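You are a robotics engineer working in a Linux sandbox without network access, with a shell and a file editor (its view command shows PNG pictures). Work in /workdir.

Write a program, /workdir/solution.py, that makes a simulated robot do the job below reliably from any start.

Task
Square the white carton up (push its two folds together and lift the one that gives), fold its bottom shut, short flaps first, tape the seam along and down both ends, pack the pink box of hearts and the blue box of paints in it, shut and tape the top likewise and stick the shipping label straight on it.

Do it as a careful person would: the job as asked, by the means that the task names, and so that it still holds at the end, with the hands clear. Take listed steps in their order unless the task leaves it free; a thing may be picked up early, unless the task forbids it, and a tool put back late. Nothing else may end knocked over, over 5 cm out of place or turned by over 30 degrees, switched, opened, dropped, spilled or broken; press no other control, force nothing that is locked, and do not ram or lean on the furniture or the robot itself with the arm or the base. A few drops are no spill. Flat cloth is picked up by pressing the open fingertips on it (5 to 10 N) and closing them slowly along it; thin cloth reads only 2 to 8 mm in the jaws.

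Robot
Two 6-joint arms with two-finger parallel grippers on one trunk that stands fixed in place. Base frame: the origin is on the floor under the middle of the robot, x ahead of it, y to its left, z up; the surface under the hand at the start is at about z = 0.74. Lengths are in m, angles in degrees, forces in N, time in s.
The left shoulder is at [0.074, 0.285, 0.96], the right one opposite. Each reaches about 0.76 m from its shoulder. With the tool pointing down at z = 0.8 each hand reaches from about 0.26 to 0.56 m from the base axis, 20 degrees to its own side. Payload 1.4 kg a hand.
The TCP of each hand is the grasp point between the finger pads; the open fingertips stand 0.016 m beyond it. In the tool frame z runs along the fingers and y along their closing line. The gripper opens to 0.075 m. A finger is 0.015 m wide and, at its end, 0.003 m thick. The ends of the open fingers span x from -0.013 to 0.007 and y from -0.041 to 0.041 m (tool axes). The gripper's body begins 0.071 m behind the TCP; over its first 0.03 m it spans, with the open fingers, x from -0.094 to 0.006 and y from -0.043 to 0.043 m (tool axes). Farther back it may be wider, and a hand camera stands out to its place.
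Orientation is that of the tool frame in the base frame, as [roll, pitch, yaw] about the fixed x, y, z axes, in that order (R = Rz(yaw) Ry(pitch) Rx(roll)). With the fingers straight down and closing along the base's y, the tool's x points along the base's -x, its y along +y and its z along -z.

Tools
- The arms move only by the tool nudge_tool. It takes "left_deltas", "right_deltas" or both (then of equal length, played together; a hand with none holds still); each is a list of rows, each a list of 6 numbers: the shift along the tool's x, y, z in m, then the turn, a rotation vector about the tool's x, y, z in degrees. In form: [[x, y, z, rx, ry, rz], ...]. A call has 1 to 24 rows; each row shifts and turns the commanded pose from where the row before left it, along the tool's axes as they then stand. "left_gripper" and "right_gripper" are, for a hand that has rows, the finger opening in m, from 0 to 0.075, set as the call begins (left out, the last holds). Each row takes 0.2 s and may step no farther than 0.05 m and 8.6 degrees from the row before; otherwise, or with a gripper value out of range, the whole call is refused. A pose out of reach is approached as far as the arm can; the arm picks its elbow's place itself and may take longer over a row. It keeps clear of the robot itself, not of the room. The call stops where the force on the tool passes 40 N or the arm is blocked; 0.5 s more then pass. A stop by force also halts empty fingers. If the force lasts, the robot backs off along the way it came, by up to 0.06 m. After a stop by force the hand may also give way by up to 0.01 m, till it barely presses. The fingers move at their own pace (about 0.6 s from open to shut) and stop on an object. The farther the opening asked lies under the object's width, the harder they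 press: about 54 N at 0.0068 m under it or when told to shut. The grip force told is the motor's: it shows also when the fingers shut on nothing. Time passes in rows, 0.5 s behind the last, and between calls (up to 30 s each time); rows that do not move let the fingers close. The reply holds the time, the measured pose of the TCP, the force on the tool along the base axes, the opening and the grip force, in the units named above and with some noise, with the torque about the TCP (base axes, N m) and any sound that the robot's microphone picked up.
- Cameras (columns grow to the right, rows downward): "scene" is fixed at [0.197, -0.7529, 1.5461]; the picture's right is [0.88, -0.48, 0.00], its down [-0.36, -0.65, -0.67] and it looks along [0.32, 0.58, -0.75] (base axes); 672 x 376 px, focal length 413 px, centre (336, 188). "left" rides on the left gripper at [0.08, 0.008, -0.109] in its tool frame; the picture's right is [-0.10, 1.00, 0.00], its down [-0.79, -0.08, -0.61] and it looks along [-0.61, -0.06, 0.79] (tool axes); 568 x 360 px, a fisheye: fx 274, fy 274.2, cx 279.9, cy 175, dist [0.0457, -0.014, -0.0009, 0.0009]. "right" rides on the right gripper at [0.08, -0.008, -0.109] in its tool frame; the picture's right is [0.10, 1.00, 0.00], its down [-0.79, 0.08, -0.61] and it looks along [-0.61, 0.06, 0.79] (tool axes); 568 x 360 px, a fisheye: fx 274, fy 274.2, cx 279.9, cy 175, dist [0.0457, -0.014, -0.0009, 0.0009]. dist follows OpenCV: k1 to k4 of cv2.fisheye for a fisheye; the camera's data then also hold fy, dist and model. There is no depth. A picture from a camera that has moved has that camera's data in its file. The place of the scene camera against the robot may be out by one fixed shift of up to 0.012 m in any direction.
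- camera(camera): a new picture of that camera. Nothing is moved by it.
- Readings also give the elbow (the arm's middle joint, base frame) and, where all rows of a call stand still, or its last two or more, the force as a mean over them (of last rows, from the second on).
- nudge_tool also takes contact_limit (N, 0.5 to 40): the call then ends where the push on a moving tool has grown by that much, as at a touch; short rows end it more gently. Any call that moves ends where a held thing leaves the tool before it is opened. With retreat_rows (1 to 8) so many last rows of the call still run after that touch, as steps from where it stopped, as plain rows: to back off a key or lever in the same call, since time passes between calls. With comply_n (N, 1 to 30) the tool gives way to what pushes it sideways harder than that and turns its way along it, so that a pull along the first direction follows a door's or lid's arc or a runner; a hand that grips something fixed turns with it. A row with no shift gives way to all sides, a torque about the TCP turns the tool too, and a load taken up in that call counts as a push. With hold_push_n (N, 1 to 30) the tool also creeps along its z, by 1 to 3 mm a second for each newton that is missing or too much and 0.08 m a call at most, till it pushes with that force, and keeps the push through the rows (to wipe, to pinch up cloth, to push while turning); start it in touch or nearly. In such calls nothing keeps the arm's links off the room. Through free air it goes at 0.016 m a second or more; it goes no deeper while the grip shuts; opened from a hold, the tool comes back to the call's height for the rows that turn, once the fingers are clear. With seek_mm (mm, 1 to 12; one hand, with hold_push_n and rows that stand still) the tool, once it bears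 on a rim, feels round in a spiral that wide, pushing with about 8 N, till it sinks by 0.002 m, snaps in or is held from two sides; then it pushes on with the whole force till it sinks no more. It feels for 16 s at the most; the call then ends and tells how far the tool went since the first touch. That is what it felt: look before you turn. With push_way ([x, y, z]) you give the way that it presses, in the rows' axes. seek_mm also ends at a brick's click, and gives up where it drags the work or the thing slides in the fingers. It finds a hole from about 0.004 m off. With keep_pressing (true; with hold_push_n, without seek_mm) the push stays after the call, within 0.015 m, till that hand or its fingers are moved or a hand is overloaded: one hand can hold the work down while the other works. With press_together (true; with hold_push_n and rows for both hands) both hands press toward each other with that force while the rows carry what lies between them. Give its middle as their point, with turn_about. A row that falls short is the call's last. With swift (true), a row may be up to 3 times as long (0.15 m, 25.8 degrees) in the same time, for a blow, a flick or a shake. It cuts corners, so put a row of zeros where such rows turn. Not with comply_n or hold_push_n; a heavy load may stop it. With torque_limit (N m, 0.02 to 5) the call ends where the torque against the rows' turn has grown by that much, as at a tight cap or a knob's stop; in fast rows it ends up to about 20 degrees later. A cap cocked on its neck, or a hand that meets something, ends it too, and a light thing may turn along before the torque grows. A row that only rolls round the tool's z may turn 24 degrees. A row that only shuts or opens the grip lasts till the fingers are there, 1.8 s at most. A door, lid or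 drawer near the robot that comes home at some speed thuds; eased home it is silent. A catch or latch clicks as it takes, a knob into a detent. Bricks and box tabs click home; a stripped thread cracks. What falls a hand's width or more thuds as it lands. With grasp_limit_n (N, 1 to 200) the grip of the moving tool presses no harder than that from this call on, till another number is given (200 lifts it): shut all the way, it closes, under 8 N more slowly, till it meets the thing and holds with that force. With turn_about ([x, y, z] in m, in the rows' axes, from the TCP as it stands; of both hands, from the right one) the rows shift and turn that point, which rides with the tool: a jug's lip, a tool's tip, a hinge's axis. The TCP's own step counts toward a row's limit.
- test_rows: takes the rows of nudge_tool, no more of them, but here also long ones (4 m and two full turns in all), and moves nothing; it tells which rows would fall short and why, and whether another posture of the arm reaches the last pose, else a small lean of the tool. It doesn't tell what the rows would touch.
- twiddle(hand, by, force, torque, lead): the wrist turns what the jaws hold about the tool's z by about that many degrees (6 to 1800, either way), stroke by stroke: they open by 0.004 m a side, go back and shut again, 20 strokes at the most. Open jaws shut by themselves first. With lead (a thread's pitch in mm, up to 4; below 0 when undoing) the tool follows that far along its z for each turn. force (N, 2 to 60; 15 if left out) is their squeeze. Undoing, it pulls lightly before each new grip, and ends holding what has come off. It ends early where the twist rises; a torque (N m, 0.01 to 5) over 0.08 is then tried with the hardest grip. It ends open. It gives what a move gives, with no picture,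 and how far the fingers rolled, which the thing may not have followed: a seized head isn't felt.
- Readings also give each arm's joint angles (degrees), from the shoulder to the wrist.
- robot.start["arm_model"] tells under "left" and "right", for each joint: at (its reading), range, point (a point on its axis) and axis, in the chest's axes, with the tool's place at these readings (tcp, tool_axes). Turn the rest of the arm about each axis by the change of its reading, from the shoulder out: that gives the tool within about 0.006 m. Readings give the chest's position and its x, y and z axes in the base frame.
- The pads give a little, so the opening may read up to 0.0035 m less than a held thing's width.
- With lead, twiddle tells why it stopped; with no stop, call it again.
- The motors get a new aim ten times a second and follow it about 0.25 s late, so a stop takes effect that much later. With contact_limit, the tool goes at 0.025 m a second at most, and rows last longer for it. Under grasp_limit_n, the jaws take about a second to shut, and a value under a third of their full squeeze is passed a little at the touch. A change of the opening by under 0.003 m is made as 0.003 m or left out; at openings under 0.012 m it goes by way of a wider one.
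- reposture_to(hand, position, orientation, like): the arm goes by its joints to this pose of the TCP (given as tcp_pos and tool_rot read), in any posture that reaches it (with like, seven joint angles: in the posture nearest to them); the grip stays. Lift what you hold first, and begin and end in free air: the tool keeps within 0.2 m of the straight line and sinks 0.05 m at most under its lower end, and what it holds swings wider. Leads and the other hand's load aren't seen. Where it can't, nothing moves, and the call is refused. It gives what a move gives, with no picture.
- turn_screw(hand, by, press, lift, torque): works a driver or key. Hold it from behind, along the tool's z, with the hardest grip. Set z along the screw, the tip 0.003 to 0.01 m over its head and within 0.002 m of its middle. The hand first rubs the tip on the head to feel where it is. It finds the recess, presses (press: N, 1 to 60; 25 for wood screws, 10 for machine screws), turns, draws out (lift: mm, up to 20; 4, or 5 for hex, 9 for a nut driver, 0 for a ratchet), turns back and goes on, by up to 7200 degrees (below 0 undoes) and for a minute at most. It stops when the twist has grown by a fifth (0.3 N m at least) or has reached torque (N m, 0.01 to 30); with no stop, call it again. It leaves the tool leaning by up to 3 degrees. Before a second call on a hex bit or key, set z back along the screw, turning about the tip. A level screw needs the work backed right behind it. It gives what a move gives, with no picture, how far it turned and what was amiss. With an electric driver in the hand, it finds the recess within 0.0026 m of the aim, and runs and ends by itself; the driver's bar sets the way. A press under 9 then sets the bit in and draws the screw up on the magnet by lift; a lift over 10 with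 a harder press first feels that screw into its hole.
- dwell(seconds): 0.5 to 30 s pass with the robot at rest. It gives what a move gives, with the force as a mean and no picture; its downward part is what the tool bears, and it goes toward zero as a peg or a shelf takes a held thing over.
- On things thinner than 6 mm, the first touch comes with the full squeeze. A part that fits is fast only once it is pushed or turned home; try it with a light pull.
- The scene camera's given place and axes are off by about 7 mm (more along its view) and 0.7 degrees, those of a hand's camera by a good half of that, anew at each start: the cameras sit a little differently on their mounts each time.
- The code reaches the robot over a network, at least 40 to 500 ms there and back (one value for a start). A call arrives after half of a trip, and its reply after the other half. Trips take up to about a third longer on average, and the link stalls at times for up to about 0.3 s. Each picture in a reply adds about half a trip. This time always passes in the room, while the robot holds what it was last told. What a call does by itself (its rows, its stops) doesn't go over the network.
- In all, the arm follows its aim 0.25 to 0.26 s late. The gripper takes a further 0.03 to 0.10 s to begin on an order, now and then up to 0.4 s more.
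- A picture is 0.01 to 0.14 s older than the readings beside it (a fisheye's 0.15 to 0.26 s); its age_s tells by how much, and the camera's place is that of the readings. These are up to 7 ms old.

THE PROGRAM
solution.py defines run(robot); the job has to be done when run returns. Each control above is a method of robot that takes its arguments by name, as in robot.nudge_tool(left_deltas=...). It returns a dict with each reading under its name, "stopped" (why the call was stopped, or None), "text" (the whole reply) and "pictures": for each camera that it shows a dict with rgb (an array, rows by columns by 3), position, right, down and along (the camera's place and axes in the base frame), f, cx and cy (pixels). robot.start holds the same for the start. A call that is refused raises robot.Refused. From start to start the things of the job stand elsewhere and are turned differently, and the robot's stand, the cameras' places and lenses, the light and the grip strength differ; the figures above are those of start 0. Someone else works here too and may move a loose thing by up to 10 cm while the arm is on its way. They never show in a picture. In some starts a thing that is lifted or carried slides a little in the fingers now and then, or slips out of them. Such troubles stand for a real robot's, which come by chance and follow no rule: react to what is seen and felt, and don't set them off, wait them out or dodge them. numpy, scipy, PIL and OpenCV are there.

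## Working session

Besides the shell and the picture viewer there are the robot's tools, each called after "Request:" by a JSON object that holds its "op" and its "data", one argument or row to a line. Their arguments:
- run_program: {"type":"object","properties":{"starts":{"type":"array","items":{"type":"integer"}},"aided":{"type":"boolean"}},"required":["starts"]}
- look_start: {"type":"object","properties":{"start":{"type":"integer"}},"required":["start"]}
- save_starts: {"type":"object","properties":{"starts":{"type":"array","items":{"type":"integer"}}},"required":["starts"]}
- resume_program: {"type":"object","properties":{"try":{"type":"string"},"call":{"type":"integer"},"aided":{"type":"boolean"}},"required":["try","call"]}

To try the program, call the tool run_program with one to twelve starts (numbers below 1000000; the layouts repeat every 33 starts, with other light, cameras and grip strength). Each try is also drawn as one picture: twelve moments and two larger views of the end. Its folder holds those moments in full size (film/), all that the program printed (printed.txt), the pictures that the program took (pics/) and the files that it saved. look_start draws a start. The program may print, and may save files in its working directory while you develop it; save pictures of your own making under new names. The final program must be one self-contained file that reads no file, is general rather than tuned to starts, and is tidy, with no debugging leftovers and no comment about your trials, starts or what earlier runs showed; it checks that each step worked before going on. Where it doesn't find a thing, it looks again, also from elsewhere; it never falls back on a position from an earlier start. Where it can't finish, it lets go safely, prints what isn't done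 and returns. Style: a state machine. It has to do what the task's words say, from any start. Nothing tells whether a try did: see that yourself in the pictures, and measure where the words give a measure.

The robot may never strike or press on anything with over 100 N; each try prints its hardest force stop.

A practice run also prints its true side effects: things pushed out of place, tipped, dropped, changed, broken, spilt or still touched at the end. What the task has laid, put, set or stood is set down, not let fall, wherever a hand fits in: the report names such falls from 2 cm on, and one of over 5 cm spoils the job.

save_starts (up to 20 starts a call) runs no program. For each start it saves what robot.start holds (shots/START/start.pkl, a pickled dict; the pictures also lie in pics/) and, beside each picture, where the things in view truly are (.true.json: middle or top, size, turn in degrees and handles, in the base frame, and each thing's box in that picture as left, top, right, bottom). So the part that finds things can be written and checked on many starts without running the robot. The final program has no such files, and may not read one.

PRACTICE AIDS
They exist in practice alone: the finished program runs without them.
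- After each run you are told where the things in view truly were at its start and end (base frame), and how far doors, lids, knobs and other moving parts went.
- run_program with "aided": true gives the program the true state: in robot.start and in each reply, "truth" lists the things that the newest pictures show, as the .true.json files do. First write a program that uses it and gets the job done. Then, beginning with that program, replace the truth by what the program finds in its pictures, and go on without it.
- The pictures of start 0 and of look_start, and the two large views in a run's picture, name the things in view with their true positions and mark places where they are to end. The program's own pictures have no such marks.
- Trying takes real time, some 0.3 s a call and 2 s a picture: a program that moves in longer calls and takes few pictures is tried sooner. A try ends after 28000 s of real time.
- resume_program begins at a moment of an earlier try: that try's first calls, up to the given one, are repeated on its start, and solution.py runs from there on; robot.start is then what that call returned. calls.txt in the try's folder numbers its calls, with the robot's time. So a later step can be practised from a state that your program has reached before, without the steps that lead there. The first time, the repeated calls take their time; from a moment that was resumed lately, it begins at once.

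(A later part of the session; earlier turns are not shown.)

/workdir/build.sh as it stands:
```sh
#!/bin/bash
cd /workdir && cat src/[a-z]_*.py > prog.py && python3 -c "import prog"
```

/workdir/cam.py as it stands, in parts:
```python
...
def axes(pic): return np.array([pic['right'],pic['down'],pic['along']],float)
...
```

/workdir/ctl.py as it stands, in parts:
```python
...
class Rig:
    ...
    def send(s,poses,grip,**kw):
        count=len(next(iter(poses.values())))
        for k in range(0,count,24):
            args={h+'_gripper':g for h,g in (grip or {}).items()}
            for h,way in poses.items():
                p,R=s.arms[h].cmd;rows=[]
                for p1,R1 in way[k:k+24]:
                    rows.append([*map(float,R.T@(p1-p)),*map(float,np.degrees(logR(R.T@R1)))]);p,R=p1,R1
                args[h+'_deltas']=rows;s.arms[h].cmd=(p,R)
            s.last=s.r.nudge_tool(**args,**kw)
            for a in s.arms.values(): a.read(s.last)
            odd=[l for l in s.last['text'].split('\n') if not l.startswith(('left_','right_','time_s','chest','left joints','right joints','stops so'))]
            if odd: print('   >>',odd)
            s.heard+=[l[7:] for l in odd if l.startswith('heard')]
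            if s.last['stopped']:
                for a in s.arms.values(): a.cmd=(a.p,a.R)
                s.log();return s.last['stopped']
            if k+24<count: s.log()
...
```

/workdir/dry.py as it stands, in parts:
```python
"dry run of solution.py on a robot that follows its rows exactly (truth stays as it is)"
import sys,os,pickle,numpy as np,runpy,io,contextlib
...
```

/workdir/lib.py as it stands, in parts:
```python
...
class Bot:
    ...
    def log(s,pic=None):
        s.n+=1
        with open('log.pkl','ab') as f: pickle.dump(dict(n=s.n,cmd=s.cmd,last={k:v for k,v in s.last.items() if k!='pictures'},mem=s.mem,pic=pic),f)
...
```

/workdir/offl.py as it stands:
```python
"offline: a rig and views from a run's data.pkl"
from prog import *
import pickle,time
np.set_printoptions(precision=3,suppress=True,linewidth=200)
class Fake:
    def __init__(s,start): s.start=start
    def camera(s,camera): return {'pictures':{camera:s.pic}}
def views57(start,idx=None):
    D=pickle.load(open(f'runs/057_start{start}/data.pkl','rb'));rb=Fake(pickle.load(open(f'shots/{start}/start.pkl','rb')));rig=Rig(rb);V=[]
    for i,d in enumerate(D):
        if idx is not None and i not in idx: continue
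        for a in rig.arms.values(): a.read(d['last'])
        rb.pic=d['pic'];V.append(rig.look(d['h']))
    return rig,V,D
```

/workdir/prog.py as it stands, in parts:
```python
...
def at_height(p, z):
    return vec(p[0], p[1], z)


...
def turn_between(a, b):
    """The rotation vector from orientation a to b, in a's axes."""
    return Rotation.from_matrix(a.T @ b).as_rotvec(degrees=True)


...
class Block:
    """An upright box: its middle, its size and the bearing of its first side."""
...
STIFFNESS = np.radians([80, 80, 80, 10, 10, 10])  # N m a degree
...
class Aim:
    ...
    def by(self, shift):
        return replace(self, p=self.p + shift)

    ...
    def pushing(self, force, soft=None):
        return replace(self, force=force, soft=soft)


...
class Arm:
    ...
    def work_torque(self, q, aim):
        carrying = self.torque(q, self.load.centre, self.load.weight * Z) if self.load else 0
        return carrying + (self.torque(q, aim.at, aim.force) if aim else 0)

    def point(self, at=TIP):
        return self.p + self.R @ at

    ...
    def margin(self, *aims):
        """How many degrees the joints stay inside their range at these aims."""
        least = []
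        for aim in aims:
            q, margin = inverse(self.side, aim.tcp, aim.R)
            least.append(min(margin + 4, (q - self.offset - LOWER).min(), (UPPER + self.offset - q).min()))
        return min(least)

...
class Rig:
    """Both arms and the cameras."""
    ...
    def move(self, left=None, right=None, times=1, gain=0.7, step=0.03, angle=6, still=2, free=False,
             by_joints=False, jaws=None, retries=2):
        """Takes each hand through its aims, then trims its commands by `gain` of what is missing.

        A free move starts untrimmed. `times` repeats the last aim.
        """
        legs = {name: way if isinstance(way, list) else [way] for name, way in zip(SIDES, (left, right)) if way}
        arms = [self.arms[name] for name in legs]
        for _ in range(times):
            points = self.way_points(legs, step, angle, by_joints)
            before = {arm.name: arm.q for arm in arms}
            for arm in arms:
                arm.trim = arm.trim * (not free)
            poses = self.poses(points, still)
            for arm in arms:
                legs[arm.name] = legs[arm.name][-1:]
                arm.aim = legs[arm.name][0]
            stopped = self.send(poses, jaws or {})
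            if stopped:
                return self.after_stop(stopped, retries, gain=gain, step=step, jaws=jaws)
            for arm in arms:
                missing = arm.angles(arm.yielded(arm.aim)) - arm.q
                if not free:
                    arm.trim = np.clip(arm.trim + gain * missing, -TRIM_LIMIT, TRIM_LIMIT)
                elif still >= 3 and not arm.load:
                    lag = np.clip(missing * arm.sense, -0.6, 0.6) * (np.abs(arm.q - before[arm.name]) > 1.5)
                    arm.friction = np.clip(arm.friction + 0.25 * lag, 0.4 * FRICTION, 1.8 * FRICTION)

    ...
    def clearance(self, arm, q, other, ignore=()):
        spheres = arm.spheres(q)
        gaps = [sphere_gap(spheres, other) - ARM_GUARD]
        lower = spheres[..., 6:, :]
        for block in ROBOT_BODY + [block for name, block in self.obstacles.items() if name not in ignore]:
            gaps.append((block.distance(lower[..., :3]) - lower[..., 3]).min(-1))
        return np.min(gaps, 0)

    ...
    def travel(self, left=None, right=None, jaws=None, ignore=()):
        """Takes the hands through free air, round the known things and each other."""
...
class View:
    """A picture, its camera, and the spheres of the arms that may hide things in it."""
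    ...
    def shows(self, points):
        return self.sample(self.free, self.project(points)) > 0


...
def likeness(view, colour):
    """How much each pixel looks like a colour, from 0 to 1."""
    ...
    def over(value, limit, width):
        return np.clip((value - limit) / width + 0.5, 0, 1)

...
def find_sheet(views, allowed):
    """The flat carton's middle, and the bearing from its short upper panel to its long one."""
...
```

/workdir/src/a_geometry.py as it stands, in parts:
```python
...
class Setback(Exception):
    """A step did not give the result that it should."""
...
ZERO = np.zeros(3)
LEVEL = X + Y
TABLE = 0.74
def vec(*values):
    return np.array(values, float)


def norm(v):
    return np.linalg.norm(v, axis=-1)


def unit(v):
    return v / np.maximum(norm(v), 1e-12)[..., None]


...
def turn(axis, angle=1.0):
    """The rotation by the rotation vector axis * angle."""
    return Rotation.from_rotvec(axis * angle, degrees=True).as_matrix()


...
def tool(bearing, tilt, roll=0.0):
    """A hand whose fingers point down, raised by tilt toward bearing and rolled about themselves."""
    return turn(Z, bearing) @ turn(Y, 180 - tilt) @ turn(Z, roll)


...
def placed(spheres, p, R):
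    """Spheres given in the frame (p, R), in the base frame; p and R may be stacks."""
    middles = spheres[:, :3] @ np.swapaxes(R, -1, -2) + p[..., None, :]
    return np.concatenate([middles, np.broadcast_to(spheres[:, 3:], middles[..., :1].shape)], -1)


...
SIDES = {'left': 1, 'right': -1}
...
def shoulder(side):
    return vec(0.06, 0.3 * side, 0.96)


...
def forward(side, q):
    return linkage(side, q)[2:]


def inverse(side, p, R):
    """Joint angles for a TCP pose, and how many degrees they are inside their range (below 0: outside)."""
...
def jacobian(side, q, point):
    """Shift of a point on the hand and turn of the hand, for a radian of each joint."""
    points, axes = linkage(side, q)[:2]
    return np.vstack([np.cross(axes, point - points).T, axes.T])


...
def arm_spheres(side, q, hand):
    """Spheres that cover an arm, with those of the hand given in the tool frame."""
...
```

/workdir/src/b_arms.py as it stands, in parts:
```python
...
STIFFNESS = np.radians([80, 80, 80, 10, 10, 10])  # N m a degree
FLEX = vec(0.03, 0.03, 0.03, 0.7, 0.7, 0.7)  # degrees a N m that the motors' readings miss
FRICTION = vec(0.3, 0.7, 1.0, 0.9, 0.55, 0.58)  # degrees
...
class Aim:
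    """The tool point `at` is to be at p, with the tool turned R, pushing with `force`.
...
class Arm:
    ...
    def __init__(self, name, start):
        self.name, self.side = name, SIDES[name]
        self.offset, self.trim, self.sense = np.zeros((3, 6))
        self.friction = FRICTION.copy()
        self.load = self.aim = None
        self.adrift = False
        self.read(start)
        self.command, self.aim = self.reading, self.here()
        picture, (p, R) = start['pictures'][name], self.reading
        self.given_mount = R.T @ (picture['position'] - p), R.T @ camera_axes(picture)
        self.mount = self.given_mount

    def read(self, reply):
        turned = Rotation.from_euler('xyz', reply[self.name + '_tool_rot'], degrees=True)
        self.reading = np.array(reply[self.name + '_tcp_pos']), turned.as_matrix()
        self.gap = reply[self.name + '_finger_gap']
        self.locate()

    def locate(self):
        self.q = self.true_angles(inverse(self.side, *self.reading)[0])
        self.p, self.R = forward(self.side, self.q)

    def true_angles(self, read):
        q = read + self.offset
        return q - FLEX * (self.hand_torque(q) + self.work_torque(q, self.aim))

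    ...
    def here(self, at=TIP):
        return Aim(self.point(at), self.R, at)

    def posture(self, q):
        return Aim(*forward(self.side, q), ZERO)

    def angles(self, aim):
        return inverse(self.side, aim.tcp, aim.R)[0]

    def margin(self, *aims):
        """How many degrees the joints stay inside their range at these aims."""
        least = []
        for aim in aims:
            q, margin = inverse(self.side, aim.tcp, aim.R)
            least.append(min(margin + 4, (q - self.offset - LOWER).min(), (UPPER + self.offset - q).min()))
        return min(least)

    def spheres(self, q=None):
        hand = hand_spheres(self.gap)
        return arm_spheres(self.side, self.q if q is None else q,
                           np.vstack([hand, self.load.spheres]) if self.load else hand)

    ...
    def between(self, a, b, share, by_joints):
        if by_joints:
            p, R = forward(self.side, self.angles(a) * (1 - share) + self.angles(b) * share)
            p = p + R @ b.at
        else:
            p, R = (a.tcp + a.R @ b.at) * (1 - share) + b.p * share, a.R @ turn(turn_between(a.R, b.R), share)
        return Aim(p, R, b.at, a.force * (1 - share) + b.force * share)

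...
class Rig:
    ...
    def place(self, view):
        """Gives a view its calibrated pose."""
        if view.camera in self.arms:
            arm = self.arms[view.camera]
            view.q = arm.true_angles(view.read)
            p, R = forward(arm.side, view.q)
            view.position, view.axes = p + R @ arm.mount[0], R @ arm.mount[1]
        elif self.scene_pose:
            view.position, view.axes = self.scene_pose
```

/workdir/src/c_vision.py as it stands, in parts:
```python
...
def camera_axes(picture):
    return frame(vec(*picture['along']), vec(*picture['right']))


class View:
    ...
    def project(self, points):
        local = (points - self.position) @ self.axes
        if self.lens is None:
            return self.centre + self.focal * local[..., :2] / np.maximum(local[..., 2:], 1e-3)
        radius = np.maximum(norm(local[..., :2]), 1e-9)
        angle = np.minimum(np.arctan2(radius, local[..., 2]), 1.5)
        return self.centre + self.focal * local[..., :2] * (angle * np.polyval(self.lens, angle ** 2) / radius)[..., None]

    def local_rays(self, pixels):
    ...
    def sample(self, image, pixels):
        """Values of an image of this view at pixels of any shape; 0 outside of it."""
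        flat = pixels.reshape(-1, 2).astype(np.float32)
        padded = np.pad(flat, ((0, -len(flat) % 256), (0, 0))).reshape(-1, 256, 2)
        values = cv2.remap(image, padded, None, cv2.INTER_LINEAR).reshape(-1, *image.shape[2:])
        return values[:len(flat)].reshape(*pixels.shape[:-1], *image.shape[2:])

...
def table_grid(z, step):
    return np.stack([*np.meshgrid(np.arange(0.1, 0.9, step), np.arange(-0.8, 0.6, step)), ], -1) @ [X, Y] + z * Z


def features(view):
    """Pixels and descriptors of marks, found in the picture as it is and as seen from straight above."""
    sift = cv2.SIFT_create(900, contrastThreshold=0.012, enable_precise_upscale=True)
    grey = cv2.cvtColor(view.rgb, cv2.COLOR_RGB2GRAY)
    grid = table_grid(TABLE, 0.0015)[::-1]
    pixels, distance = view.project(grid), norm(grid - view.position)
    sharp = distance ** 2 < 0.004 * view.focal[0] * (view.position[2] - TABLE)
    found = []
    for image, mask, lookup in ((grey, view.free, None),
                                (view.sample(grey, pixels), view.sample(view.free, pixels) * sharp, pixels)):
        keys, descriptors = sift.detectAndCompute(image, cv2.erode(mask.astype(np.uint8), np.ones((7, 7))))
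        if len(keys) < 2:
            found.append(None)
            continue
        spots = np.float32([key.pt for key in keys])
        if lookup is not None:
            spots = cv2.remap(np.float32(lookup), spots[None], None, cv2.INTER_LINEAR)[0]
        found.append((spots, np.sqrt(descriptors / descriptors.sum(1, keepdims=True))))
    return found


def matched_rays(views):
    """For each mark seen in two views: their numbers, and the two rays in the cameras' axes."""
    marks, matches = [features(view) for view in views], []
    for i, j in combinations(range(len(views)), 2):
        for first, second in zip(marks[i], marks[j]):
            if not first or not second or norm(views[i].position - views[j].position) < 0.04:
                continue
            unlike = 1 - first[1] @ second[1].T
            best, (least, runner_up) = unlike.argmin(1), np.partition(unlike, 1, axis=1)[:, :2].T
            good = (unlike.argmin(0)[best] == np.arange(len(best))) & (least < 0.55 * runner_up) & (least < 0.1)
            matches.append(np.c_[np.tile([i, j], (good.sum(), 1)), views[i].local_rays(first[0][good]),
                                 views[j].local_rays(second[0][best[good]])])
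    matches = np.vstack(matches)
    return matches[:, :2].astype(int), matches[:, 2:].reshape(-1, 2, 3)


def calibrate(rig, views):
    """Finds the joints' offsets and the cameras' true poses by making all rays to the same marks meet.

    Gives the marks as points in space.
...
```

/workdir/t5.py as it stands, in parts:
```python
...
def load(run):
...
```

```bash
cd /workdir && python3 - <<'E'
import re
def sub(f,a,b,n=1):
    s=open(f).read();assert s.count(a)>=1,(f,a);open(f,'w').write(s.replace(a,b) if n==0 else s.replace(a,b,n))
f='src/a_geometry.py'
sub(f,"""    middles = spheres[:, :3] @ np.swapaxes(R, -1, -2) + p[..., None, :]
    return np.concatenate([middles, np.broadcast_to(spheres[:, 3:], middles[..., :1].shape)], -1)""",
"""    middles = spheres[..., :3] @ np.swapaxes(R, -1, -2) + p[..., None, :]
    return np.concatenate([middles, np.broadcast_to(spheres[..., 3:], middles[..., :1].shape)], -1)""")
f='src/b_arms.py'
sub(f,"FLEX = vec(0.03, 0.03, 0.03, 0.7, 0.7, 0.7)","FLEX = vec(0.04, 0.04, 0.04, 0.6, 0.6, 0.6)")
sub(f,"""        self.friction = FRICTION.copy()
""","""        self.base = ZERO, np.eye(3)
        self.friction = FRICTION.copy()
""")
sub(f,"""        self.p, self.R = forward(self.side, self.q)

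""","""        self.p, self.R = self.pose(self.q)

    def pose(self, q):
        p, R = forward(self.side, q)
        return self.base[0] + p @ self.base[1].T, self.base[1] @ R

    def solve(self, aim):
        return inverse(self.side, (aim.tcp - self.base[0]) @ self.base[1], self.base[1].T @ aim.R)

""")
sub(f,"return Aim(*forward(self.side, q), ZERO)","return Aim(*self.pose(q), ZERO)")
sub(f,"return inverse(self.side, aim.tcp, aim.R)[0]","return self.solve(aim)[0]")
sub(f,"q, margin = inverse(self.side, aim.tcp, aim.R)","q, margin = self.solve(aim)",0)
sub(f,"""        return arm_spheres(self.side, self.q if q is None else q,
                           np.vstack([hand, self.load.spheres]) if self.load else hand)""",
"""        hand = np.vstack([hand, self.load.spheres]) if self.load else hand
        return placed(arm_spheres(self.side, self.q if q is None else q, hand), *self.base)""")
sub(f,"p, R = forward(self.side, self.angles(a) * (1 - share) + self.angles(b) * share)","p, R = self.pose(self.angles(a) * (1 - share) + self.angles(b) * share)")
sub(f,"p, R = forward(arm.side, view.q)","p, R = arm.pose(view.q)")
f='src/c_vision.py'
s=open(f).read()
i=s.index("def features(view)")
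s=s[:i]+'''def features(view):
    """Pixels and descriptors of marks, found in the picture as it is and as seen from straight above."""
    sift = cv2.SIFT_create(900, contrastThreshold=0.012, enable_precise_upscale=True)
    grey = cv2.cvtColor(view.rgb, cv2.COLOR_RGB2GRAY)
    wood = cv2.blur(likeness(view, 'wood'), (9, 9))
    grid = table_grid(TABLE, 0.0015)[::-1]
    pixels, distance = view.project(grid), norm(grid - view.position)
    sharp = distance ** 2 < 0.004 * view.focal[0] * (view.position[2] - TABLE)
    found = []
    for image, mask, lookup in ((grey, view.free, None),
                                (view.sample(grey, pixels), view.sample(view.free, pixels) * sharp, pixels)):
        keys, descriptors = sift.detectAndCompute(image, cv2.erode(mask.astype(np.uint8), np.ones((7, 7))))
        if len(keys) < 2:
            found.append(None)
            continue
        spots = np.float32([key.pt for key in keys])
        if lookup is not None:
            spots = cv2.remap(np.float32(lookup), spots[None], None, cv2.INTER_LINEAR)[0]
        found.append((view.local_rays(spots), np.sqrt(descriptors / descriptors.sum(1, keepdims=True)),
                      view.sample(wood, spots) > 0.7))
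    return found


def matched_rays(views):
    """For each mark seen in two views: their numbers, the two rays in the cameras' axes, and whether it is wood."""
    marks, matches = [features(view) for view in views], []
    for i, j in combinations(range(len(views)), 2):
        for first, second in zip(marks[i], marks[j]):
            if not first or not second or norm(views[i].position - views[j].position) < 0.04:
                continue
            unlike = 1 - first[1] @ second[1].T
            best, (least, runner_up) = unlike.argmin(1), np.partition(unlike, 1, axis=1)[:, :2].T
            good = (unlike.argmin(0)[best] == np.arange(len(best))) & (least < 0.55 * runner_up) & (least < 0.1)
            matches.append(np.c_[np.tile([i, j], (len(best), 1)), first[0], second[0][best],
                                 first[2] & second[2][best]][good])
    matches = np.vstack(matches)
    return matches[:, :2].astype(int), matches[:, 2:8].reshape(-1, 2, 3), matches[:, 8] > 0


def ray_misses(origins, rays):
    """The angle by which two rays miss each other, and how it changes as either camera shifts and turns."""
    (a, b), base = rays, origins[1] - origins[0]
    across_a, across_b, normal = np.cross(base, a), np.cross(base, b), np.cross(a, b)
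    scale = np.hypot(norm(across_a), norm(across_b))[:, None]
    miss = (normal * base).sum(1, keepdims=True) / scale
    by_shift = normal / scale - miss * (np.cross(a, across_a) + np.cross(b, across_b)) / scale ** 2
    return miss[:, 0], np.array([np.c_[-by_shift, np.cross(across_b, a) / scale],
                                 np.c_[by_shift, np.cross(b, across_a) / scale]])


def table_misses(origins, rays):
    """Likewise the angle by which two rays meet above or below the table."""
    steep = np.minimum(rays[..., 2:], -0.05)
    depths = (TABLE - origins[..., 2:]) / steep
    hits, along = origins + depths * rays, unit((rays[0] / steep[0] - rays[1] / steep[1]) * LEVEL)
    by_shift = along - Z * (rays * along).sum(-1, keepdims=True) / steep
    slopes = np.concatenate([by_shift, depths * np.cross(rays, by_shift)], -1)
    scale = np.hypot(*norm(slopes[..., 3:]))
    return ((hits[0] - hits[1]) * along).sum(1) / scale, slopes * vec(1, -1)[:, None, None] / scale[:, None]


# What is unknown of an arm: six joint offsets, the shift and turn of its camera, and those of its base.
ARM_DOUBT = vec(1.2, 0.6, 0.6, 3, 3, 3, 0.004, 0.004, 0.004, 0.4, 0.4, 0.4, 0.008, 0.003, 0.003, 0.25, 0.8, 0.05)
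SCENE_DOUBT, VIEW_DOUBT = np.repeat([0.01, 0.7], 3), np.repeat([0.0004, 0.08], 3)


def apply_calibration(rig, views, given_scene, state):
    """Poses the arms and views as a state says; gives the change of each view's pose by each of its numbers."""
    rig.scene_pose = given_scene[0] + state[36:39], turn(state[39:42]) @ given_scene[1]
    for arm, part in zip(rig.arms.values(), state[:36].reshape(2, 18)):
        arm.offset = part[:6].copy()
        arm.mount = arm.given_mount[0] + part[6:9], turn(part[9:12]) @ arm.given_mount[1]
        arm.base = part[12:15] + shoulder(arm.side) - turn(part[15:]) @ shoulder(arm.side), turn(part[15:])
    chain, plain = np.zeros((len(views), 6, len(state))), np.diag(np.repeat([1, np.radians(1)], 3))
    for k, view in enumerate(views):
        rig.place(view)
        if view.camera == 'scene':
            chain[k, :, 36:42] = plain
        else:
            side, first = SIDES[view.camera], 18 * (view.camera == 'right')
            by_base = plain.copy()
            by_base[:3, 3:] = np.radians(np.cross(np.eye(3), view.position - shoulder(side))).T
            chain[k, :, first:first + 18] = np.c_[np.radians(jacobian(side, view.q, view.position)),
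                                                  np.kron(np.eye(2), forward(side, view.q)[1]) @ plain, by_base]
        own = slice(42 + 6 * k, 48 + 6 * k)
        chain[k, :, own] = plain
        view.position, view.axes = view.position + state[own][:3], turn(state[own][3:]) @ view.axes
    return chain.reshape(-1, len(state))


def calibrate(rig, views):
    """Finds the arms' errors and the cameras' true poses by making all rays to the same marks meet.

    Marks in the wood are held to the table's plane. Gives the marks as points in space.
    """
    pairs, local, wood = matched_rays(views)
    scene = next(view for view in views if view.camera == 'scene')
    given_scene, rows = (scene.position, scene.axes), np.arange(len(pairs))
    doubt = np.r_[ARM_DOUBT, ARM_DOUBT, SCENE_DOUBT, np.tile(VIEW_DOUBT, len(views))]
    state = np.zeros(len(doubt))
    for tolerance in [*np.geomspace(0.05, 0.0015, 16), *[0.0015] * 4]:
        chain = apply_calibration(rig, views, given_scene, state)
        origins = np.array([view.position for view in views])[pairs.T]
        rays = np.einsum('nkij,nkj->kni', np.array([view.axes for view in views])[pairs], local)
        apart, off_table = ray_misses(origins, rays), table_misses(origins, rays)
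        curvature, gradient = np.diag(doubt ** -2), state / doubt ** 2
        for (miss, by_pose), share in ((apart, 1), (off_table, wood / (1 + (apart[0] / tolerance) ** 2))):
            weight = 0.5 * share / tolerance / (1 + (miss / tolerance) ** 2)
            slopes = np.zeros((len(pairs), len(views), 6))
            slopes[rows, pairs.T] = by_pose * weight[:, None]
            slopes = slopes.reshape(len(pairs), -1)
            curvature += chain.T @ (slopes.T @ slopes) @ chain
            gradient += chain.T @ (slopes.T @ (miss * weight))
        state -= np.linalg.solve(curvature, gradient)
    good = np.abs(apart[0]) < 0.002
    support = np.bincount(pairs[good].ravel(), minlength=len(views))
    for camera in ('left', 'right', 'scene'):
        if np.median([n for n, view in zip(support, views) if view.camera == camera]) < 40:
            raise Setback(f'the {camera} camera could not be calibrated')
    for arm in rig.arms.values():
        arm.locate()
        arm.aim = arm.here()
    normal = np.cross(*rays)
    depth = (np.cross(origins[1] - origins[0], rays[1]) * normal).sum(1) / np.maximum(norm(normal) ** 2, 1e-9)
    return (origins[0] + depth[:, None] * rays[0])[good & (norm(normal) > 0.2) & (depth > 0.05)]
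'''
open(f,'w').write(s)
E
./build.sh; cat > t7.py <<'E'
from offl import *
from scipy.spatial.transform import Rotation as Ro
rng=np.random.default_rng(0)
for s in(8,18,29):
  D2=pickle.load(open(f'runs/057_start{s}/fit2.pkl','rb'))[0]
  ref=None
  for trial in range(4):
    idx=[0,*(1+rng.choice(29,10,replace=False)),*(30+rng.choice(30,10,replace=False))] if trial else list(range(0,60,1))
    rig,V,D=views57(s,idx);t=time.time();pts=calibrate(rig,V);t=time.time()-t
    E=[]
    for i,v in zip(idx,V):
        d=D2[i];E.append(np.r_[(v.position-d['pic']['position']-d['x'][:3])*1e3,Ro.from_matrix(v.axes@(Ro.from_rotvec(d['x'][3:]).as_matrix()@camera_axes(d['pic'])).T).as_rotvec(degrees=True)])
    E=np.array(E);h=np.array([v.camera for v in V])
    T=np.array([[a.pose(a.true_angles(inverse(a.side,vec(0.42,-0.05,0.85),tool(az,tl))[0]))[0] for a,az in zip(rig.arms.values(),azs)] for azs,tl in(((0,0),10),((-90,90),50))])
    if ref is None: ref=T
    dT=(T-ref)*1e3
    print(s,'%.1fs'%t,len(pts),'L',E[h=='left'].mean(0).round(1),'R',E[h=='right'].mean(0).round(1),'S',E[0].round(1),'sd',E[1:].std(0).round(1)[:3],'tcp rel',(dT[:,0]-dT[:,1]).round(1).ravel(),'z',dT[...,2].round(1).ravel())
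E
python3 t7.py
```

```text
8 24.9s 39860 L [12.  -2.7  2.4 -0.  -0.  -0.7] R [ 7.8 -5.6  2.5 -0.  -0.1 -0.7] S [-1.9 -5.6 10.5 -0.1  0.  -0.8] sd [2.7 1.9 0.5] tcp rel [0. 0. 0. 0. 0. 0.] z [0. 0. 0. 0.]
8 5.9s 4676 L [ 11.7  -2.3   2.6 -15.4  11.8  30.2] R [  9.   -4.    2.1 -17.8   6.8  30.4] S [-0.7 -4.4  9.9 -0.1  0.  -0.7] sd [ 85.1 175.9  61.4] tcp rel [-0.7 -1.  -0.1 -0.1 -1.6 -0.2] z [0.4 0.4 0.1 0.3]
8 5.7s 5746 L [10.8 -2.3  0.7  1.6 -7.3  2.8] R [ 8.7 -3.1  1.  -2.6 -3.3 -1.4] S [ 0.8  0.7  6.2 -0.2 -0.  -0.5] sd [103.9 109.1  64.8] tcp rel [-0.1 -1.6  0.9 -0.5 -1.6  0.5] z [-0.2 -1.1 -0.6 -1.2]
8 5.5s 4031 L [ 11.8  -2.    3.2   5.2 -10.5 -36.1] R [ 8.2 -5.1  3.3 -0.4 -5.5 -2.3] S [-0.8 -6.2 14.7 -0.2  0.  -0.6] sd [119.6 154.1  36.6] tcp rel [-0.2  1.2  0.9  0.2  0.6  1. ] z [1.8 1.  1.7 0.7]
18 28.0s 59351 L [ 8.1 -4.5  2.2 -0.1  0.  -0.8] R [ 3.5 -7.   2.9 -0.1  0.  -0.8] S [-0.1 -9.4  5.7  0.   0.1 -0.6] sd [2.9 1.8 0.6] tcp rel [0. 0. 0. 0. 0. 0.] z [0. 0. 0. 0.]
18 5.4s 5373 L [ 5.7 -2.4  3.   1.8  4.7 -3. ] R [ 3.7 -6.4  4.4 -0.2  3.3 -1.5] S [  3.3 -13.9   7.9   0.1   0.1   0. ] sd [100.3 190.9  51.9] tcp rel [-1.1  1.3  0.6 -0.9  1.1  0.8] z [1.  0.4 1.  0.2]
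18 5.6s 8456 L [  5.3  -2.3   2.7  17.6   0.8 -32.7] R [  4.   -4.9   3.3 -15.3   5.3  31.1] S [  2.8 -12.3   6.6   0.1   0.1  -0. ] sd [ 77.7 177.3  73.7] tcp rel [ 0.6 -0.2  0.8 -0.1  0.4  0.7] z [ 0.2 -0.6  0.1 -0.6]
18 5.5s 5488 L [  5.   -1.7   3.3  12.   -9.6 -31.3] R [ 3.5 -5.7  4.3 -8.9 -0.6 36. ] S [  4.  -12.    9.    0.1   0.1   0. ] sd [106.7 101.4  40.9] tcp rel [ 0.4 -0.1  0.7 -0.7  0.2  0.5] z [ 0.3 -0.4  0.1 -0.3]
29 27.0s 55167 L [-5.7  0.7  2.9 -0.  -0.   0.2] R [-4.6 -2.3  2.9 -0.  -0.   0.2] S [-3.1 -5.6  7.8 -0.1 -0.1  0.2] sd [1.  1.9 0.5] tcp rel [0. 0. 0. 0. 0. 0.] z [0. 0. 0. 0.]
29 5.7s 6839 L [ -7.1   1.1   3.5   8.9 -13.6 -31.3] R [ -3.1  -1.5   3.  -19.7 -15.8  27.9] S [-0.9 -5.5  8.5 -0.  -0.2  0.4] sd [ 85.4 151.9  59.5] tcp rel [-1.1  0.7  0.1 -1.   0.5  0.2] z [0.8 0.7 0.8 0.6]
29 5.6s 7693 L [-6.5  1.6  2.8  2.2 -0.7  2.8] R [-3.7 -1.   2.7 -1.3  8.9  2.3] S [-0.6 -3.   6.6 -0.  -0.   0.4] sd [ 70.7 167.3  67.6] tcp rel [ 1.   0.4 -0.5  0.5  0.5 -0.5] z [-0.7 -0.2 -0.6 -0.1]
29 5.4s 5495 L [ -7.2   1.9   3.1  10.6 -13.4 -28.9] R [-3.7 -1.1  3.1 -3.4  2.9  0.4] S [-1.1 -2.7  8.5 -0.1 -0.2  0.4] sd [ 89.4 169.7  54.8] tcp rel [ 0.9 -0.1 -2.3  0.5  0.1 -2.1] z [-0.9  1.4 -0.6  1.5]
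```

```bash
cd /workdir && cat > mkposes2.py <<'E'
from offl import *
rb=Fake(pickle.load(open('shots/0/start.pkl','rb')));rig=Rig(rb);rng=np.random.default_rng(1)
rig.obstacles['things']=Block(vec(0.6,0,0.76),vec(0.9,2,0.14));rig.obstacles['leaflet']=Block(vec(0.8,-0.2,0.87),vec(0.42,0.8,0.28))
G=np.array([(x,y,0.75) for x in np.arange(0.27,0.72,0.074) for y in np.arange(-0.68,0.43,0.1)])
far=np.array([[5.,5,5,0.01]])
def pool(arm):
    out=[];pic=rb.start['pictures'][arm.name];v=View(arm.name,pic,arm.spheres())
    while len(out)<1500:
        y=rng.uniform(-0.06,0.42) if arm.side>0 else rng.uniform(-0.6,-0.1)
        r=(round(rng.uniform(0.26,0.5),2),round(y,2),round(rng.uniform(0.88,1.02),2),5*rng.integers(-16,17),5*rng.integers(0,9),5*rng.integers(-20,21))
        a=Aim(vec(*r[:3]),tool(*r[3:]));q,m=arm.solve(a)
        if m<14 or rig.clearance(arm,q,far)<0.04: continue
        p,R=arm.pose(q);v.position,v.axes=p+R@arm.mount[0],R@arm.mount[1]
        d=G-v.position;see=v.shows(G)&(norm(d)<0.5)&(-unit(d)[:,2]>0.5)
        if see.sum()<14: continue
        plain=np.diag(np.repeat([1,np.radians(1)],3));bb=plain.copy();bb[:3,3:]=np.radians(np.cross(np.eye(3),v.position-shoulder(arm.side))).T
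        C=np.c_[np.radians(jacobian(arm.side,q,v.position)),np.kron(np.eye(2),R)@plain,bb]/np.repeat([0.0006,np.radians(0.1)],3)[:,None]
        out.append((r,q,C.T@C,see))
    return out
def workJ(arm):
    W=[(0.42,-0.05,0.9,-90*arm.side,60,0),(0.42,-0.05,0.85,-90*arm.side,60,60*arm.side),(0.42,0.1*arm.side,0.76,0,0,0),(0.42,0,0.8,-90*arm.side,30,-90*arm.side),(0.42,-0.05,0.9,0,25,0),(0.55,0.2*arm.side,0.82,0,70,90)];J=[]
    for r in W:
        a=Aim(vec(*r[:3]),tool(*r[3:]));q=arm.angles(a)
        J.append(np.c_[np.radians(jacobian(arm.side,q,a.p))[:3],np.zeros((3,6)),np.eye(3),np.radians(np.cross(np.eye(3),a.p-shoulder(arm.side))).T])
    return np.vstack(J)
A=list(rig.arms.values());Pl=[pool(a) for a in A];WJ=[workJ(a) for a in A];N=9
home=[a.angles(Aim(vec(0.3,0.2*a.side,0.95),tool(0,10))) for a in A]
def cost(S,show=False):
    e=[np.sqrt(np.trace(WJ[k]@np.linalg.inv(np.diag(ARM_DOUBT**-2)+sum(Pl[k][i][2] for i in S[k]))@WJ[k].T)/6)*1e3 for k in(0,1)]
    cov=sum(Pl[k][i][3].astype(int) for k in(0,1) for i in S[k]);lack=np.maximum(4-cov,0).sum()
    Q=[np.array([home[k]]+[Pl[k][i][1] for i in S[k]]) for k in(0,1)];tr=np.maximum(*[np.abs(np.diff(q,axis=0)).max(1) for q in Q]).sum()
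    if show: print(e,cov.min(),lack,tr)
    return sum(e)+0.03*lack+tr/700,Q
def safe(Q):
    W=[np.linspace(q[:-1],q[1:],5,axis=1).reshape(-1,6) for q in Q]
    return min(rig.clearance(A[0],W[0],A[1].spheres(W[1])).min(),rig.clearance(A[1],W[1],A[0].spheres(W[0])).min())
S=[list(rng.integers(0,1500,N)) for _ in A];c,Q=cost(S);c+=60*max(0,0.04-safe(Q))
for it in range(60000):
    T=[list(s) for s in S];k=rng.integers(2);i=rng.integers(N)
    if rng.random()<0.8: T[k][i]=rng.integers(1500)
    else: j=rng.integers(N);T[k][i],T[k][j]=T[k][j],T[k][i]
    c2,Q=cost(T);lim=c+0.03*(1-it/60000)*rng.exponential()
    if c2<lim:
        c2+=60*max(0,0.04-safe(Q))
        if c2<lim: S,c=T,c2
print(safe(cost(S,True)[1]))
for i in range(N): print([tuple(float(x) if j<3 else int(x) for j,x in enumerate(Pl[k][S[k][i]][0])) for k in(0,1)])
E
time python3 mkposes2.py
```

```text
[np.float64(1.0498770293448527), np.float64(1.0964748418561345)] 1 9 369.50222986876094
0.04145831147984134
[(0.36, 0.23, 0.9, -80, 5, -90), (0.31, -0.19, 0.9, -60, 30, -65)]
[(0.44, -0.05, 0.95, -5, 35, 45), (0.36, -0.46, 0.9, -35, 10, -45)]
[(0.42, 0.24, 0.91, 35, 40, 90), (0.45, -0.1, 1.0, 70, 35, 35)]
[(0.5, 0.25, 0.98, -20, 20, 40), (0.47, -0.43, 0.93, 35, 30, 100)]
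[(0.34, 0.37, 0.88, -55, 5, -65), (0.48, -0.2, 0.94, -10, 15, 45)]
[(0.49, 0.19, 0.94, -50, 40, -60), (0.47, -0.44, 0.94, -65, 30, 25)]
[(0.28, 0.11, 0.92, -60, 30, -70), (0.48, -0.16, 0.9, 20, 35, 95)]
[(0.44, 0.2, 0.99, 35, 30, -30), (0.45, -0.51, 0.92, -60, 20, 20)]
[(0.47, 0.23, 0.91, 35, 5, -35), (0.44, -0.59, 0.95, -30, 25, 55)]
real	0m48.526s
user	0m47.969s
sys	0m0.083s
```

```bash
cd /workdir && grep -n "def truth" -A22 lib.py; cat mont.py; python3 - <<'E'
import pickle
f=open('runs/056_start18/log.pkl','rb');e=pickle.load(f)
for t in e['last']['truth']: print(t)
print(e['last']['text'])
E
```

```text
9:def truth(r): return {t['name']:t for t in r.get('truth',[])}
10-def brief(r):
11-    T=truth(r);o=[]
12-    for n,t in T.items():
13-        if 'now' in t:
14-            w=n.split()
15-            if len(w)>4 and abs(t['now'])<1.5: continue
16-            if len(w)==4 and w[2]!='back': continue
17-            o.append(w[2][0].upper()+(w[3][0] if len(w)>4 else 'W')+'=%.0f'%t['now'])
18-    s=' '.join(sorted(o,key=lambda a:(a[1],a[0])))
19-    for n in ('white carton',):
20-        if n in T: t=T[n];s+=f" |{t['centre']} y{t['yaw']:.0f} t{t['tilt']}"
21-    return s
22-def loaded(h,pose,F,at=TIP):
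23-    "the command under which the tool stands at pose and pushes with F at the tool point `at`"
24-    q,m=ik(h,*pose);F=np.asarray(F,float)
25-    W=np.r_[F,np.cross(pose[1]@np.asarray(at,float),F)]
26-    return fk(h,q+np.degrees(jac(h,q).T@W/KP))
27-def wrench(b,h,at=TIP):
28-    "force that the tool exerts at a point, from the joints' deflection"
29-    q=b.q(h);tau=KP*np.radians(ik(h,*b.cmd[h])[0]-q);J=jac(h,q);r=b.pose(h)[1]@np.asarray(at,float)
30-    Jp=J[:3]+np.cross(J[3:].T,r).T;w=1/np.array([0.4,1.5,1.2,0.15,0.1,0.1])
31-    return np.linalg.lstsq(Jp.T*w[:,None],tau*w,rcond=None)[0]
import sys,cv2,numpy as np,glob,os
def mont(files,out,cols=2,scale=1.0,rot=False,crop=None):
    ims=[]
    for f in files:
        im=cv2.imread(f)
        if crop: im=im[crop[1]:crop[3],crop[0]:crop[2]]
        if rot and 'scene' not in f: im=im[::-1,::-1].copy()
        im=cv2.resize(im,None,fx=scale,fy=scale,interpolation=cv2.INTER_CUBIC if scale>1 else cv2.INTER_AREA)
        cv2.putText(im,os.path.basename(f)[:-4],(4,14),0,0.5,(0,255,255),1)
        ims.append(im)
    H=max(i.shape[0] for i in ims);W=max(i.shape[1] for i in ims)
    ims=[cv2.copyMakeBorder(i,0,H-i.shape[0],0,W-i.shape[1],0) for i in ims]
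    while len(ims)%cols: ims.append(np.zeros_like(ims[0]))
    cv2.imwrite(out,np.vstack([np.hstack(ims[i:i+cols]) for i in range(0,len(ims),cols)]))
if __name__=='__main__':
    import argparse
    a=argparse.ArgumentParser();a.add_argument('f',nargs='+');a.add_argument('-c',type=int,default=2);a.add_argument('-s',type=float,default=1);a.add_argument('-r',action='store_true');a.add_argument('-o',default='/workdir/v/m.png');a.add_argument('-k',default=None)
    a=a.parse_args();mont(a.f,a.o,a.c,a.s,a.r,[int(x) for x in a.k.split(',')] if a.k else None)
{'name': 'white carton', 'centre': [0.447, 0.006, 0.792], 'size': [0.2, 0.101, 0.004], 'yaw': -88.0, 'tilt': 90, 'foot_top_z': [0.742, 0.843]}
{'name': 'pink box of hearts', 'centre': [0.326, 0.359, 0.76], 'size': [0.055, 0.115, 0.04], 'yaw': 92.0, 'tilt': 0, 'foot_top_z': [0.74, 0.78]}
{'name': 'blue box of paints', 'centre': [0.488, 0.243, 0.757], 'size': [0.048, 0.12, 0.035], 'yaw': -82.0, 'tilt': 0, 'foot_top_z': [0.74, 0.775]}
{'name': 'shipping label', 'centre': [0.63, 0.124, 0.815], 'size': [0.06, 0.1, 0.0], 'yaw': -79.0, 'tilt': 0, 'foot_top_z': [0.815, 0.816]}
{'name': 'white carton left top flap', 'centre': [0.373, 0.103, 0.875], 'handles': [[0.373, 0.102, 0.902]], 'moves': 'turns', 'axis': [1.0, 0.06, 0.0], 'pivot': [0.373, 0.103, 0.839], 'now': 1.0, 'shut_open': [90.0, 0.0]}
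{'name': 'red tape gun', 'centre': [0.37, -0.473, 0.769], 'size': [0.307, 0.125, 0.058], 'yaw': 65.0, 'tilt': 0, 'foot_top_z': [0.74, 0.798], 'handles': [[0.346, -0.565, 0.769]]}
{'name': 'white carton left wall', 'centre': [0.372, 0.103, 0.793], 'moves': 'turns', 'axis': [0.0, 0.0, -1.0], 'pivot': [0.303, 0.097, 0.793], 'now': 88.2, 'shut_open': [90.0, 0.0]}
{'name': 'white carton back top flap', 'centre': [0.305, -0.003, 0.879], 'handles': [[0.305, -0.003, 0.906]], 'moves': 'turns', 'axis': [-0.03, 1.0, 0.0], 'pivot': [0.304, -0.003, 0.843], 'now': 1.0, 'shut_open': [90.0, 0.0]}
{'name': 'white carton front top flap', 'centre': [0.448, 0.006, 0.879], 'handles': [[0.449, 0.006, 0.906]], 'moves': 'turns', 'axis': [0.03, -1.0, 0.0], 'pivot': [0.447, 0.006, 0.843], 'now': -0.9, 'shut_open': [90.0, 0.0]}
{'name': 'white carton left bottom flap', 'centre': [0.375, 0.068, 0.746], 'handles': [[0.354, 0.039, 0.746]], 'moves': 'turns', 'axis': [-1.0, -0.06, 0.0], 'pivot': [0.372, 0.103, 0.746], 'now': 89.8, 'shut_open': [90.0, 0.0]}
{'name': 'white carton back wall', 'centre': [0.304, -0.003, 0.793], 'moves': 'turns', 'axis': [0.0, 0.0, -1.0], 'pivot': [0.309, -0.102, 0.793], 'now': 91.8, 'shut_open': [90.0, 0.0]}
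{'name': 'white carton right top flap', 'centre': [0.379, -0.1, 0.875], 'handles': [[0.379, -0.1, 0.902]], 'moves': 'turns', 'axis': [-1.0, -0.06, 0.0], 'pivot': [0.379, -0.1, 0.839], 'now': -0.0, 'shut_open': [90.0, 0.0]}
{'name': 'white carton right wall', 'centre': [0.379, -0.1, 0.793], 'moves': 'turns', 'axis': [0.0, 0.0, -1.0], 'pivot': [0.449, -0.094, 0.792], 'now': 88.2, 'shut_open': [90.0, 0.0]}
{'name': 'white carton right bottom flap', 'centre': [0.376, -0.065, 0.746], 'handles': [[0.397, -0.036, 0.746]], 'moves': 'turns', 'axis': [1.0, 0.06, 0.0], 'pivot': [0.379, -0.1, 0.746], 'now': 89.8, 'shut_open': [90.0, 0.0]}
{'name': 'label feeder', 'centre': [0.662, 0.13, 0.777], 'size': [0.12, 0.118, 0.075], 'yaw': -79.0, 'tilt': 0, 'foot_top_z': [0.74, 0.815]}
time_s: 463.7
left_tcp_pos: [0.3489, 0.2571, 0.9614]
left_tool_rot: [179.8, 29.6, 140.1]
left_contact_force: [0.3, 0.6, -2.5]
left_mean force: [0.0, 0.97, -2.28]
left_ft_torque: [-0.01, -0.02, -0.06]
left_finger_gap: 0.0
left_gripper_force: 0.2
left_joint angles: [3.4, -10.2, 0.0, 119.6, 45.9, 73.1, -32.7]
left_elbow: [0.0329, 0.302, 1.2201]
right_tcp_pos: [0.2899, -0.4002, 0.9437]
right_tool_rot: [-179.8, 19.6, -179.9]
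right_contact_force: [0.5, 0.4, -1.9]
right_mean force: [0.29, 0.34, -1.9]
right_ft_torque: [0.03, -0.04, 0.03]
right_finger_gap: 0.0
right_gripper_force: 44.6
right_joint angles: [-24.8, -12.2, 0.0, 123.4, 50.8, 82.1, -23.6]
right_elbow: [0.0281, -0.285, 1.2179]
left joints allow a turn about the tool's z of: [80.0, -160.0]
right joints allow a turn about the tool's z of: [150.0, -100.0]
chest position: [-0.0001, 0.0001, 0.96]
chest axes: [[1.0, 0.0, 0.0], [0.0, 1.0, 0.0], [0.0, 0.0, 1.0]]
```

```bash
cd /workdir
cat > src/z_job.py <<'E'


# ---------------------------------------------------------------- the job

# Poses (x, y, z, bearing, tilt, roll) of the left and right hand from which the table is first looked over.
SURVEY = [((0.36, 0.23, 0.90, -80, 5, -90), (0.31, -0.19, 0.90, -60, 30, -65)),
          ((0.44, -0.05, 0.95, -5, 35, 45), (0.36, -0.46, 0.90, -35, 10, -45)),
          ((0.42, 0.24, 0.91, 35, 40, 90), (0.45, -0.10, 1.00, 70, 35, 35)),
          ((0.50, 0.25, 0.98, -20, 20, 40), (0.47, -0.43, 0.93, 35, 30, 100)),
          ((0.34, 0.37, 0.88, -55, 5, -65), (0.48, -0.20, 0.94, -10, 15, 45)),
          ((0.49, 0.19, 0.94, -50, 40, -60), (0.47, -0.44, 0.94, -65, 30, 25)),
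          ((0.28, 0.11, 0.92, -60, 30, -70), (0.48, -0.16, 0.90, 20, 35, 95)),
          ((0.44, 0.20, 0.99, 35, 30, -30), (0.45, -0.51, 0.92, -60, 20, 20)),
          ((0.47, 0.23, 0.91, 35, 5, -35), (0.44, -0.59, 0.95, -30, 25, 55))]


def pose_aim(pose):
    return Aim(vec(*pose[:3]), tool(*pose[3:]))


class Job:
    def __init__(self, robot):
        self.rig = Rig(robot)
        self.left, self.right = self.rig.left, self.rig.right

    def survey(self):
        rig, views = self.rig, []
        rig.obstacles['unknown'] = Block(vec(0.6, 0, TABLE), vec(0.9, 2, 0.18))
        for poses in SURVEY:
            rig.travel(*map(pose_aim, poses))
            views += [rig.look('left'), rig.look('right')]
        views.append(rig.look('scene'))
        self.views = views
        self.marks = calibrate(rig, views)
        del rig.obstacles['unknown']
        return None

    def enter(self, state):
        return getattr(self, state)()

    def work(self, state='survey'):
        while state:
            state = self.enter(state)


def run(robot):
    Job(robot).work()
E
./build.sh; cat > dev.py <<'E'
"dev harness: logs, pickles the job at each state, resumes"
import prog,pickle,sys,os,copy,traceback
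from prog import *
np.set_printoptions(precision=3,suppress=True,linewidth=200)
S=dict(n=0,truth={},job=None,fresh={},t=0)
def log(*a):
    with open('log.txt','a') as f: print(*a,file=f)
def brief(T):
    o=[]
    for n,t in T.items():
        if 'now' in t and n.startswith('white'):
            w=n.split()
            if len(w)>4 and abs(t['now'])<1.5: continue
            if len(w)==4 and w[2]!='back': continue
            o.append(w[2][0].upper()+(w[3][0] if len(w)>4 else 'W')+'=%.0f'%t['now'])
    s=' '.join(sorted(o,key=lambda a:(a[1],a[0])))
    if 'white carton' in T: t=T['white carton'];s+=" |%d %d %d"%tuple(round(x*1e3) for x in t['centre'])+f" y{t['yaw']:.0f} t{t['tilt']}"
    return s
def push(a):
    "force at the aim point, from the joints' deflection"
    rd=inverse(a.side,*a.reading)[0];tau=STIFFNESS*(inverse(a.side,*a.command)[0]-rd-a.friction*a.sense)-a.work_torque(a.q,None)
    Jp=jacobian(a.side,a.q,a.point(a.aim.at))[:3];w=1/np.array([0.4,1.0,1.2,0.15,0.1,0.1])
    return np.linalg.lstsq(Jp.T*w[:,None],tau*w,rcond=None)[0]
def where():
    fr=[f for f in traceback.extract_stack() if f.filename.endswith(('prog.py','solution.py')) and f.name not in('call','send','move','travel','grip','look','work','enter','run','after_stop','<lambda>','<listcomp>')]
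    return '/'.join(f.name for f in fr[-2:])+':%d'%fr[-1].lineno if fr else ''
class Robot:
    def __init__(s,r): s.r=r;s.start=r.start;s.Refused=r.Refused;s.see(r.start)
    def see(s,reply):
        if 'truth' in reply:
            S['fresh']={t['name']:t for t in reply['truth']};S['truth'].update(S['fresh'])
    def __getattr__(s,name):
        def f(**k):
            try: reply=getattr(s.r,name)(**k)
            except s.r.Refused as e: log('REFUSED',e);raise
            S['n']+=1;s.see(reply);S['t']=reply.get('time_s',S['t']);S['hands']=[h for h in SIDES if h+'_deltas' in k]
            if name=='camera': log(f"#{S['n']} pic {k['camera']} {where()}")
            return reply
        return f
_call=Rig.call
def call(rig,control,**k):
    reply=_call(rig,control,**k);o=[]
    for h in S['hands']:
        a=rig.arms[h];A=a.aim
        o.append(f"{h[0]} e{((a.point(A.at)-A.p)*1000).round().astype(int).tolist()} {norm(turn_between(A.R,a.R)):.0f}d F{push(a).round().astype(int).tolist()} g{a.gap*1e3:.0f}".replace(', ',' '))
    odd=[l[:150] for l in reply['text'].split('\n') if not l.startswith(('left_','right_','time_s','chest','left joints','right joints','stops so'))]
    log(f"#{S['n']} {S['t']:.0f}s {where()}",' '.join(o),brief(S['fresh']),*(['>>',odd] if odd else []))
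    return reply
Rig.call=call
_look=Rig.look
def look(rig,camera):
    v=_look(rig,camera);v.n=S['n'];v.truth=dict(S['fresh'])
    c=copy.copy(v);c.rgb=cv2.imencode('.png',v.rgb)[1];c.free=cv2.imencode('.png',v.free)[1]
    with open('views.pkl','ab') as f: pickle.dump(c,f)
    return v
Rig.look=look
def views(run):
    out=[]
    with open(f'/workdir/runs/{run}/views.pkl','rb') as f:
        while True:
            try: v=pickle.load(f)
            except EOFError: return out
            v.rgb=cv2.imdecode(v.rgb,-1);v.free=cv2.imdecode(v.free,-1);out.append(v)
def save(job,state):
    r=job.rig.robot;job.rig.robot=None
    pickle.dump((job,state,S['truth']),open(f"job_{S['n']}.pkl",'wb'));job.rig.robot=r
def load(run,n=None):
    import glob
    if n is None: n=max(int(f.split('_')[-1][:-4]) for f in glob.glob(f'/workdir/runs/{run}/job_*.pkl'))
    return pickle.load(open(f'/workdir/runs/{run}/job_{n}.pkl','rb'))
class Halt(BaseException): pass
def go(robot,resume=None,stop=None,state=None,then=None,cls=None):
    cls=cls or Job;r=Robot(robot)
    if resume:
        job,st,T=load(*resume);job.__class__=cls;job.rig.robot=r;S['n']=resume[1];S['truth']={**T,**S['truth']};state=state or st
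    else: job=cls(r)
    S['job']=job;_enter=cls.enter
    def enter(self,st):
        save(self,st);msg=f"== #{S['n']} {S['t']:.0f}s {st}";log(msg)
        if st==stop: raise Halt
        try: return _enter(self,st)
        except Setback as e: log('!! SETBACK',where(),e,'line',traceback.extract_tb(e.__traceback__)[-1].lineno);raise
    cls.enter=enter
    try: job.work(state or 'survey');save(job,None)
    except Halt: pass
    except Exception: log(traceback.format_exc());print(traceback.format_exc()[-700:]);save(job,None);return
    if then: then(job);save(job,None)
E
cat > lg <<'E'
#!/bin/bash
# log of the last run (or run $3), from call $1 to call $2
d=${3:-$(ls runs | tail -1)}; awk -v a=${1:-0} -v b=${2:-99999} '{if($1 ~ /^#/) n=substr($1,2)+0; if(n>=a && n<=b && $2!="pic") print}' runs/$d/log.txt | cut -c1-${W:-190}
E
chmod +x lg; cat > solution.py <<'E'
import sys; sys.path.insert(0,'/workdir')
from dev import *
def touch(job):
    rig=job.rig;V=job.views
    s=find_sheet(V,anywhere).state;log('sheet',s)
    rig.travel(left=Aim(vec(0.33,0.3,0.95),tool(0,10)),right=Aim(vec(0.33,-0.3,0.95),tool(0,10)),jaws={'left':0,'right':0})
    for arm in (job.left,job.right):
        for R in (tool(0,5),tool(-60*arm.side,30,-60*arm.side)):
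            a=Aim(at_height(s,0.747),R)
            if arm.margin(a,a.by(0.08*Z))<3: continue
            rig.travel(**{arm.name:a.by(0.08*Z)});rig.move(**{arm.name:a.by(0.02*Z)})
            for F in (4,8):
                rig.move(**{arm.name:a.pushing(-F*Z,Z)},gain=0.4,times=2);log('   TOUCH',arm.name,F,arm.point(),[(arm.point(vec(x,0,0.016))[2]).round(4) for x in(-0.013,0.007)])
            rig.move(**{arm.name:a.by(0.08*Z)},free=True)
        rig.travel(**{arm.name:Aim(vec(0.33,0.3*arm.side,0.95),tool(0,10))})
def run(robot): go(robot,then=touch)
E
```

```text
(no output)
```

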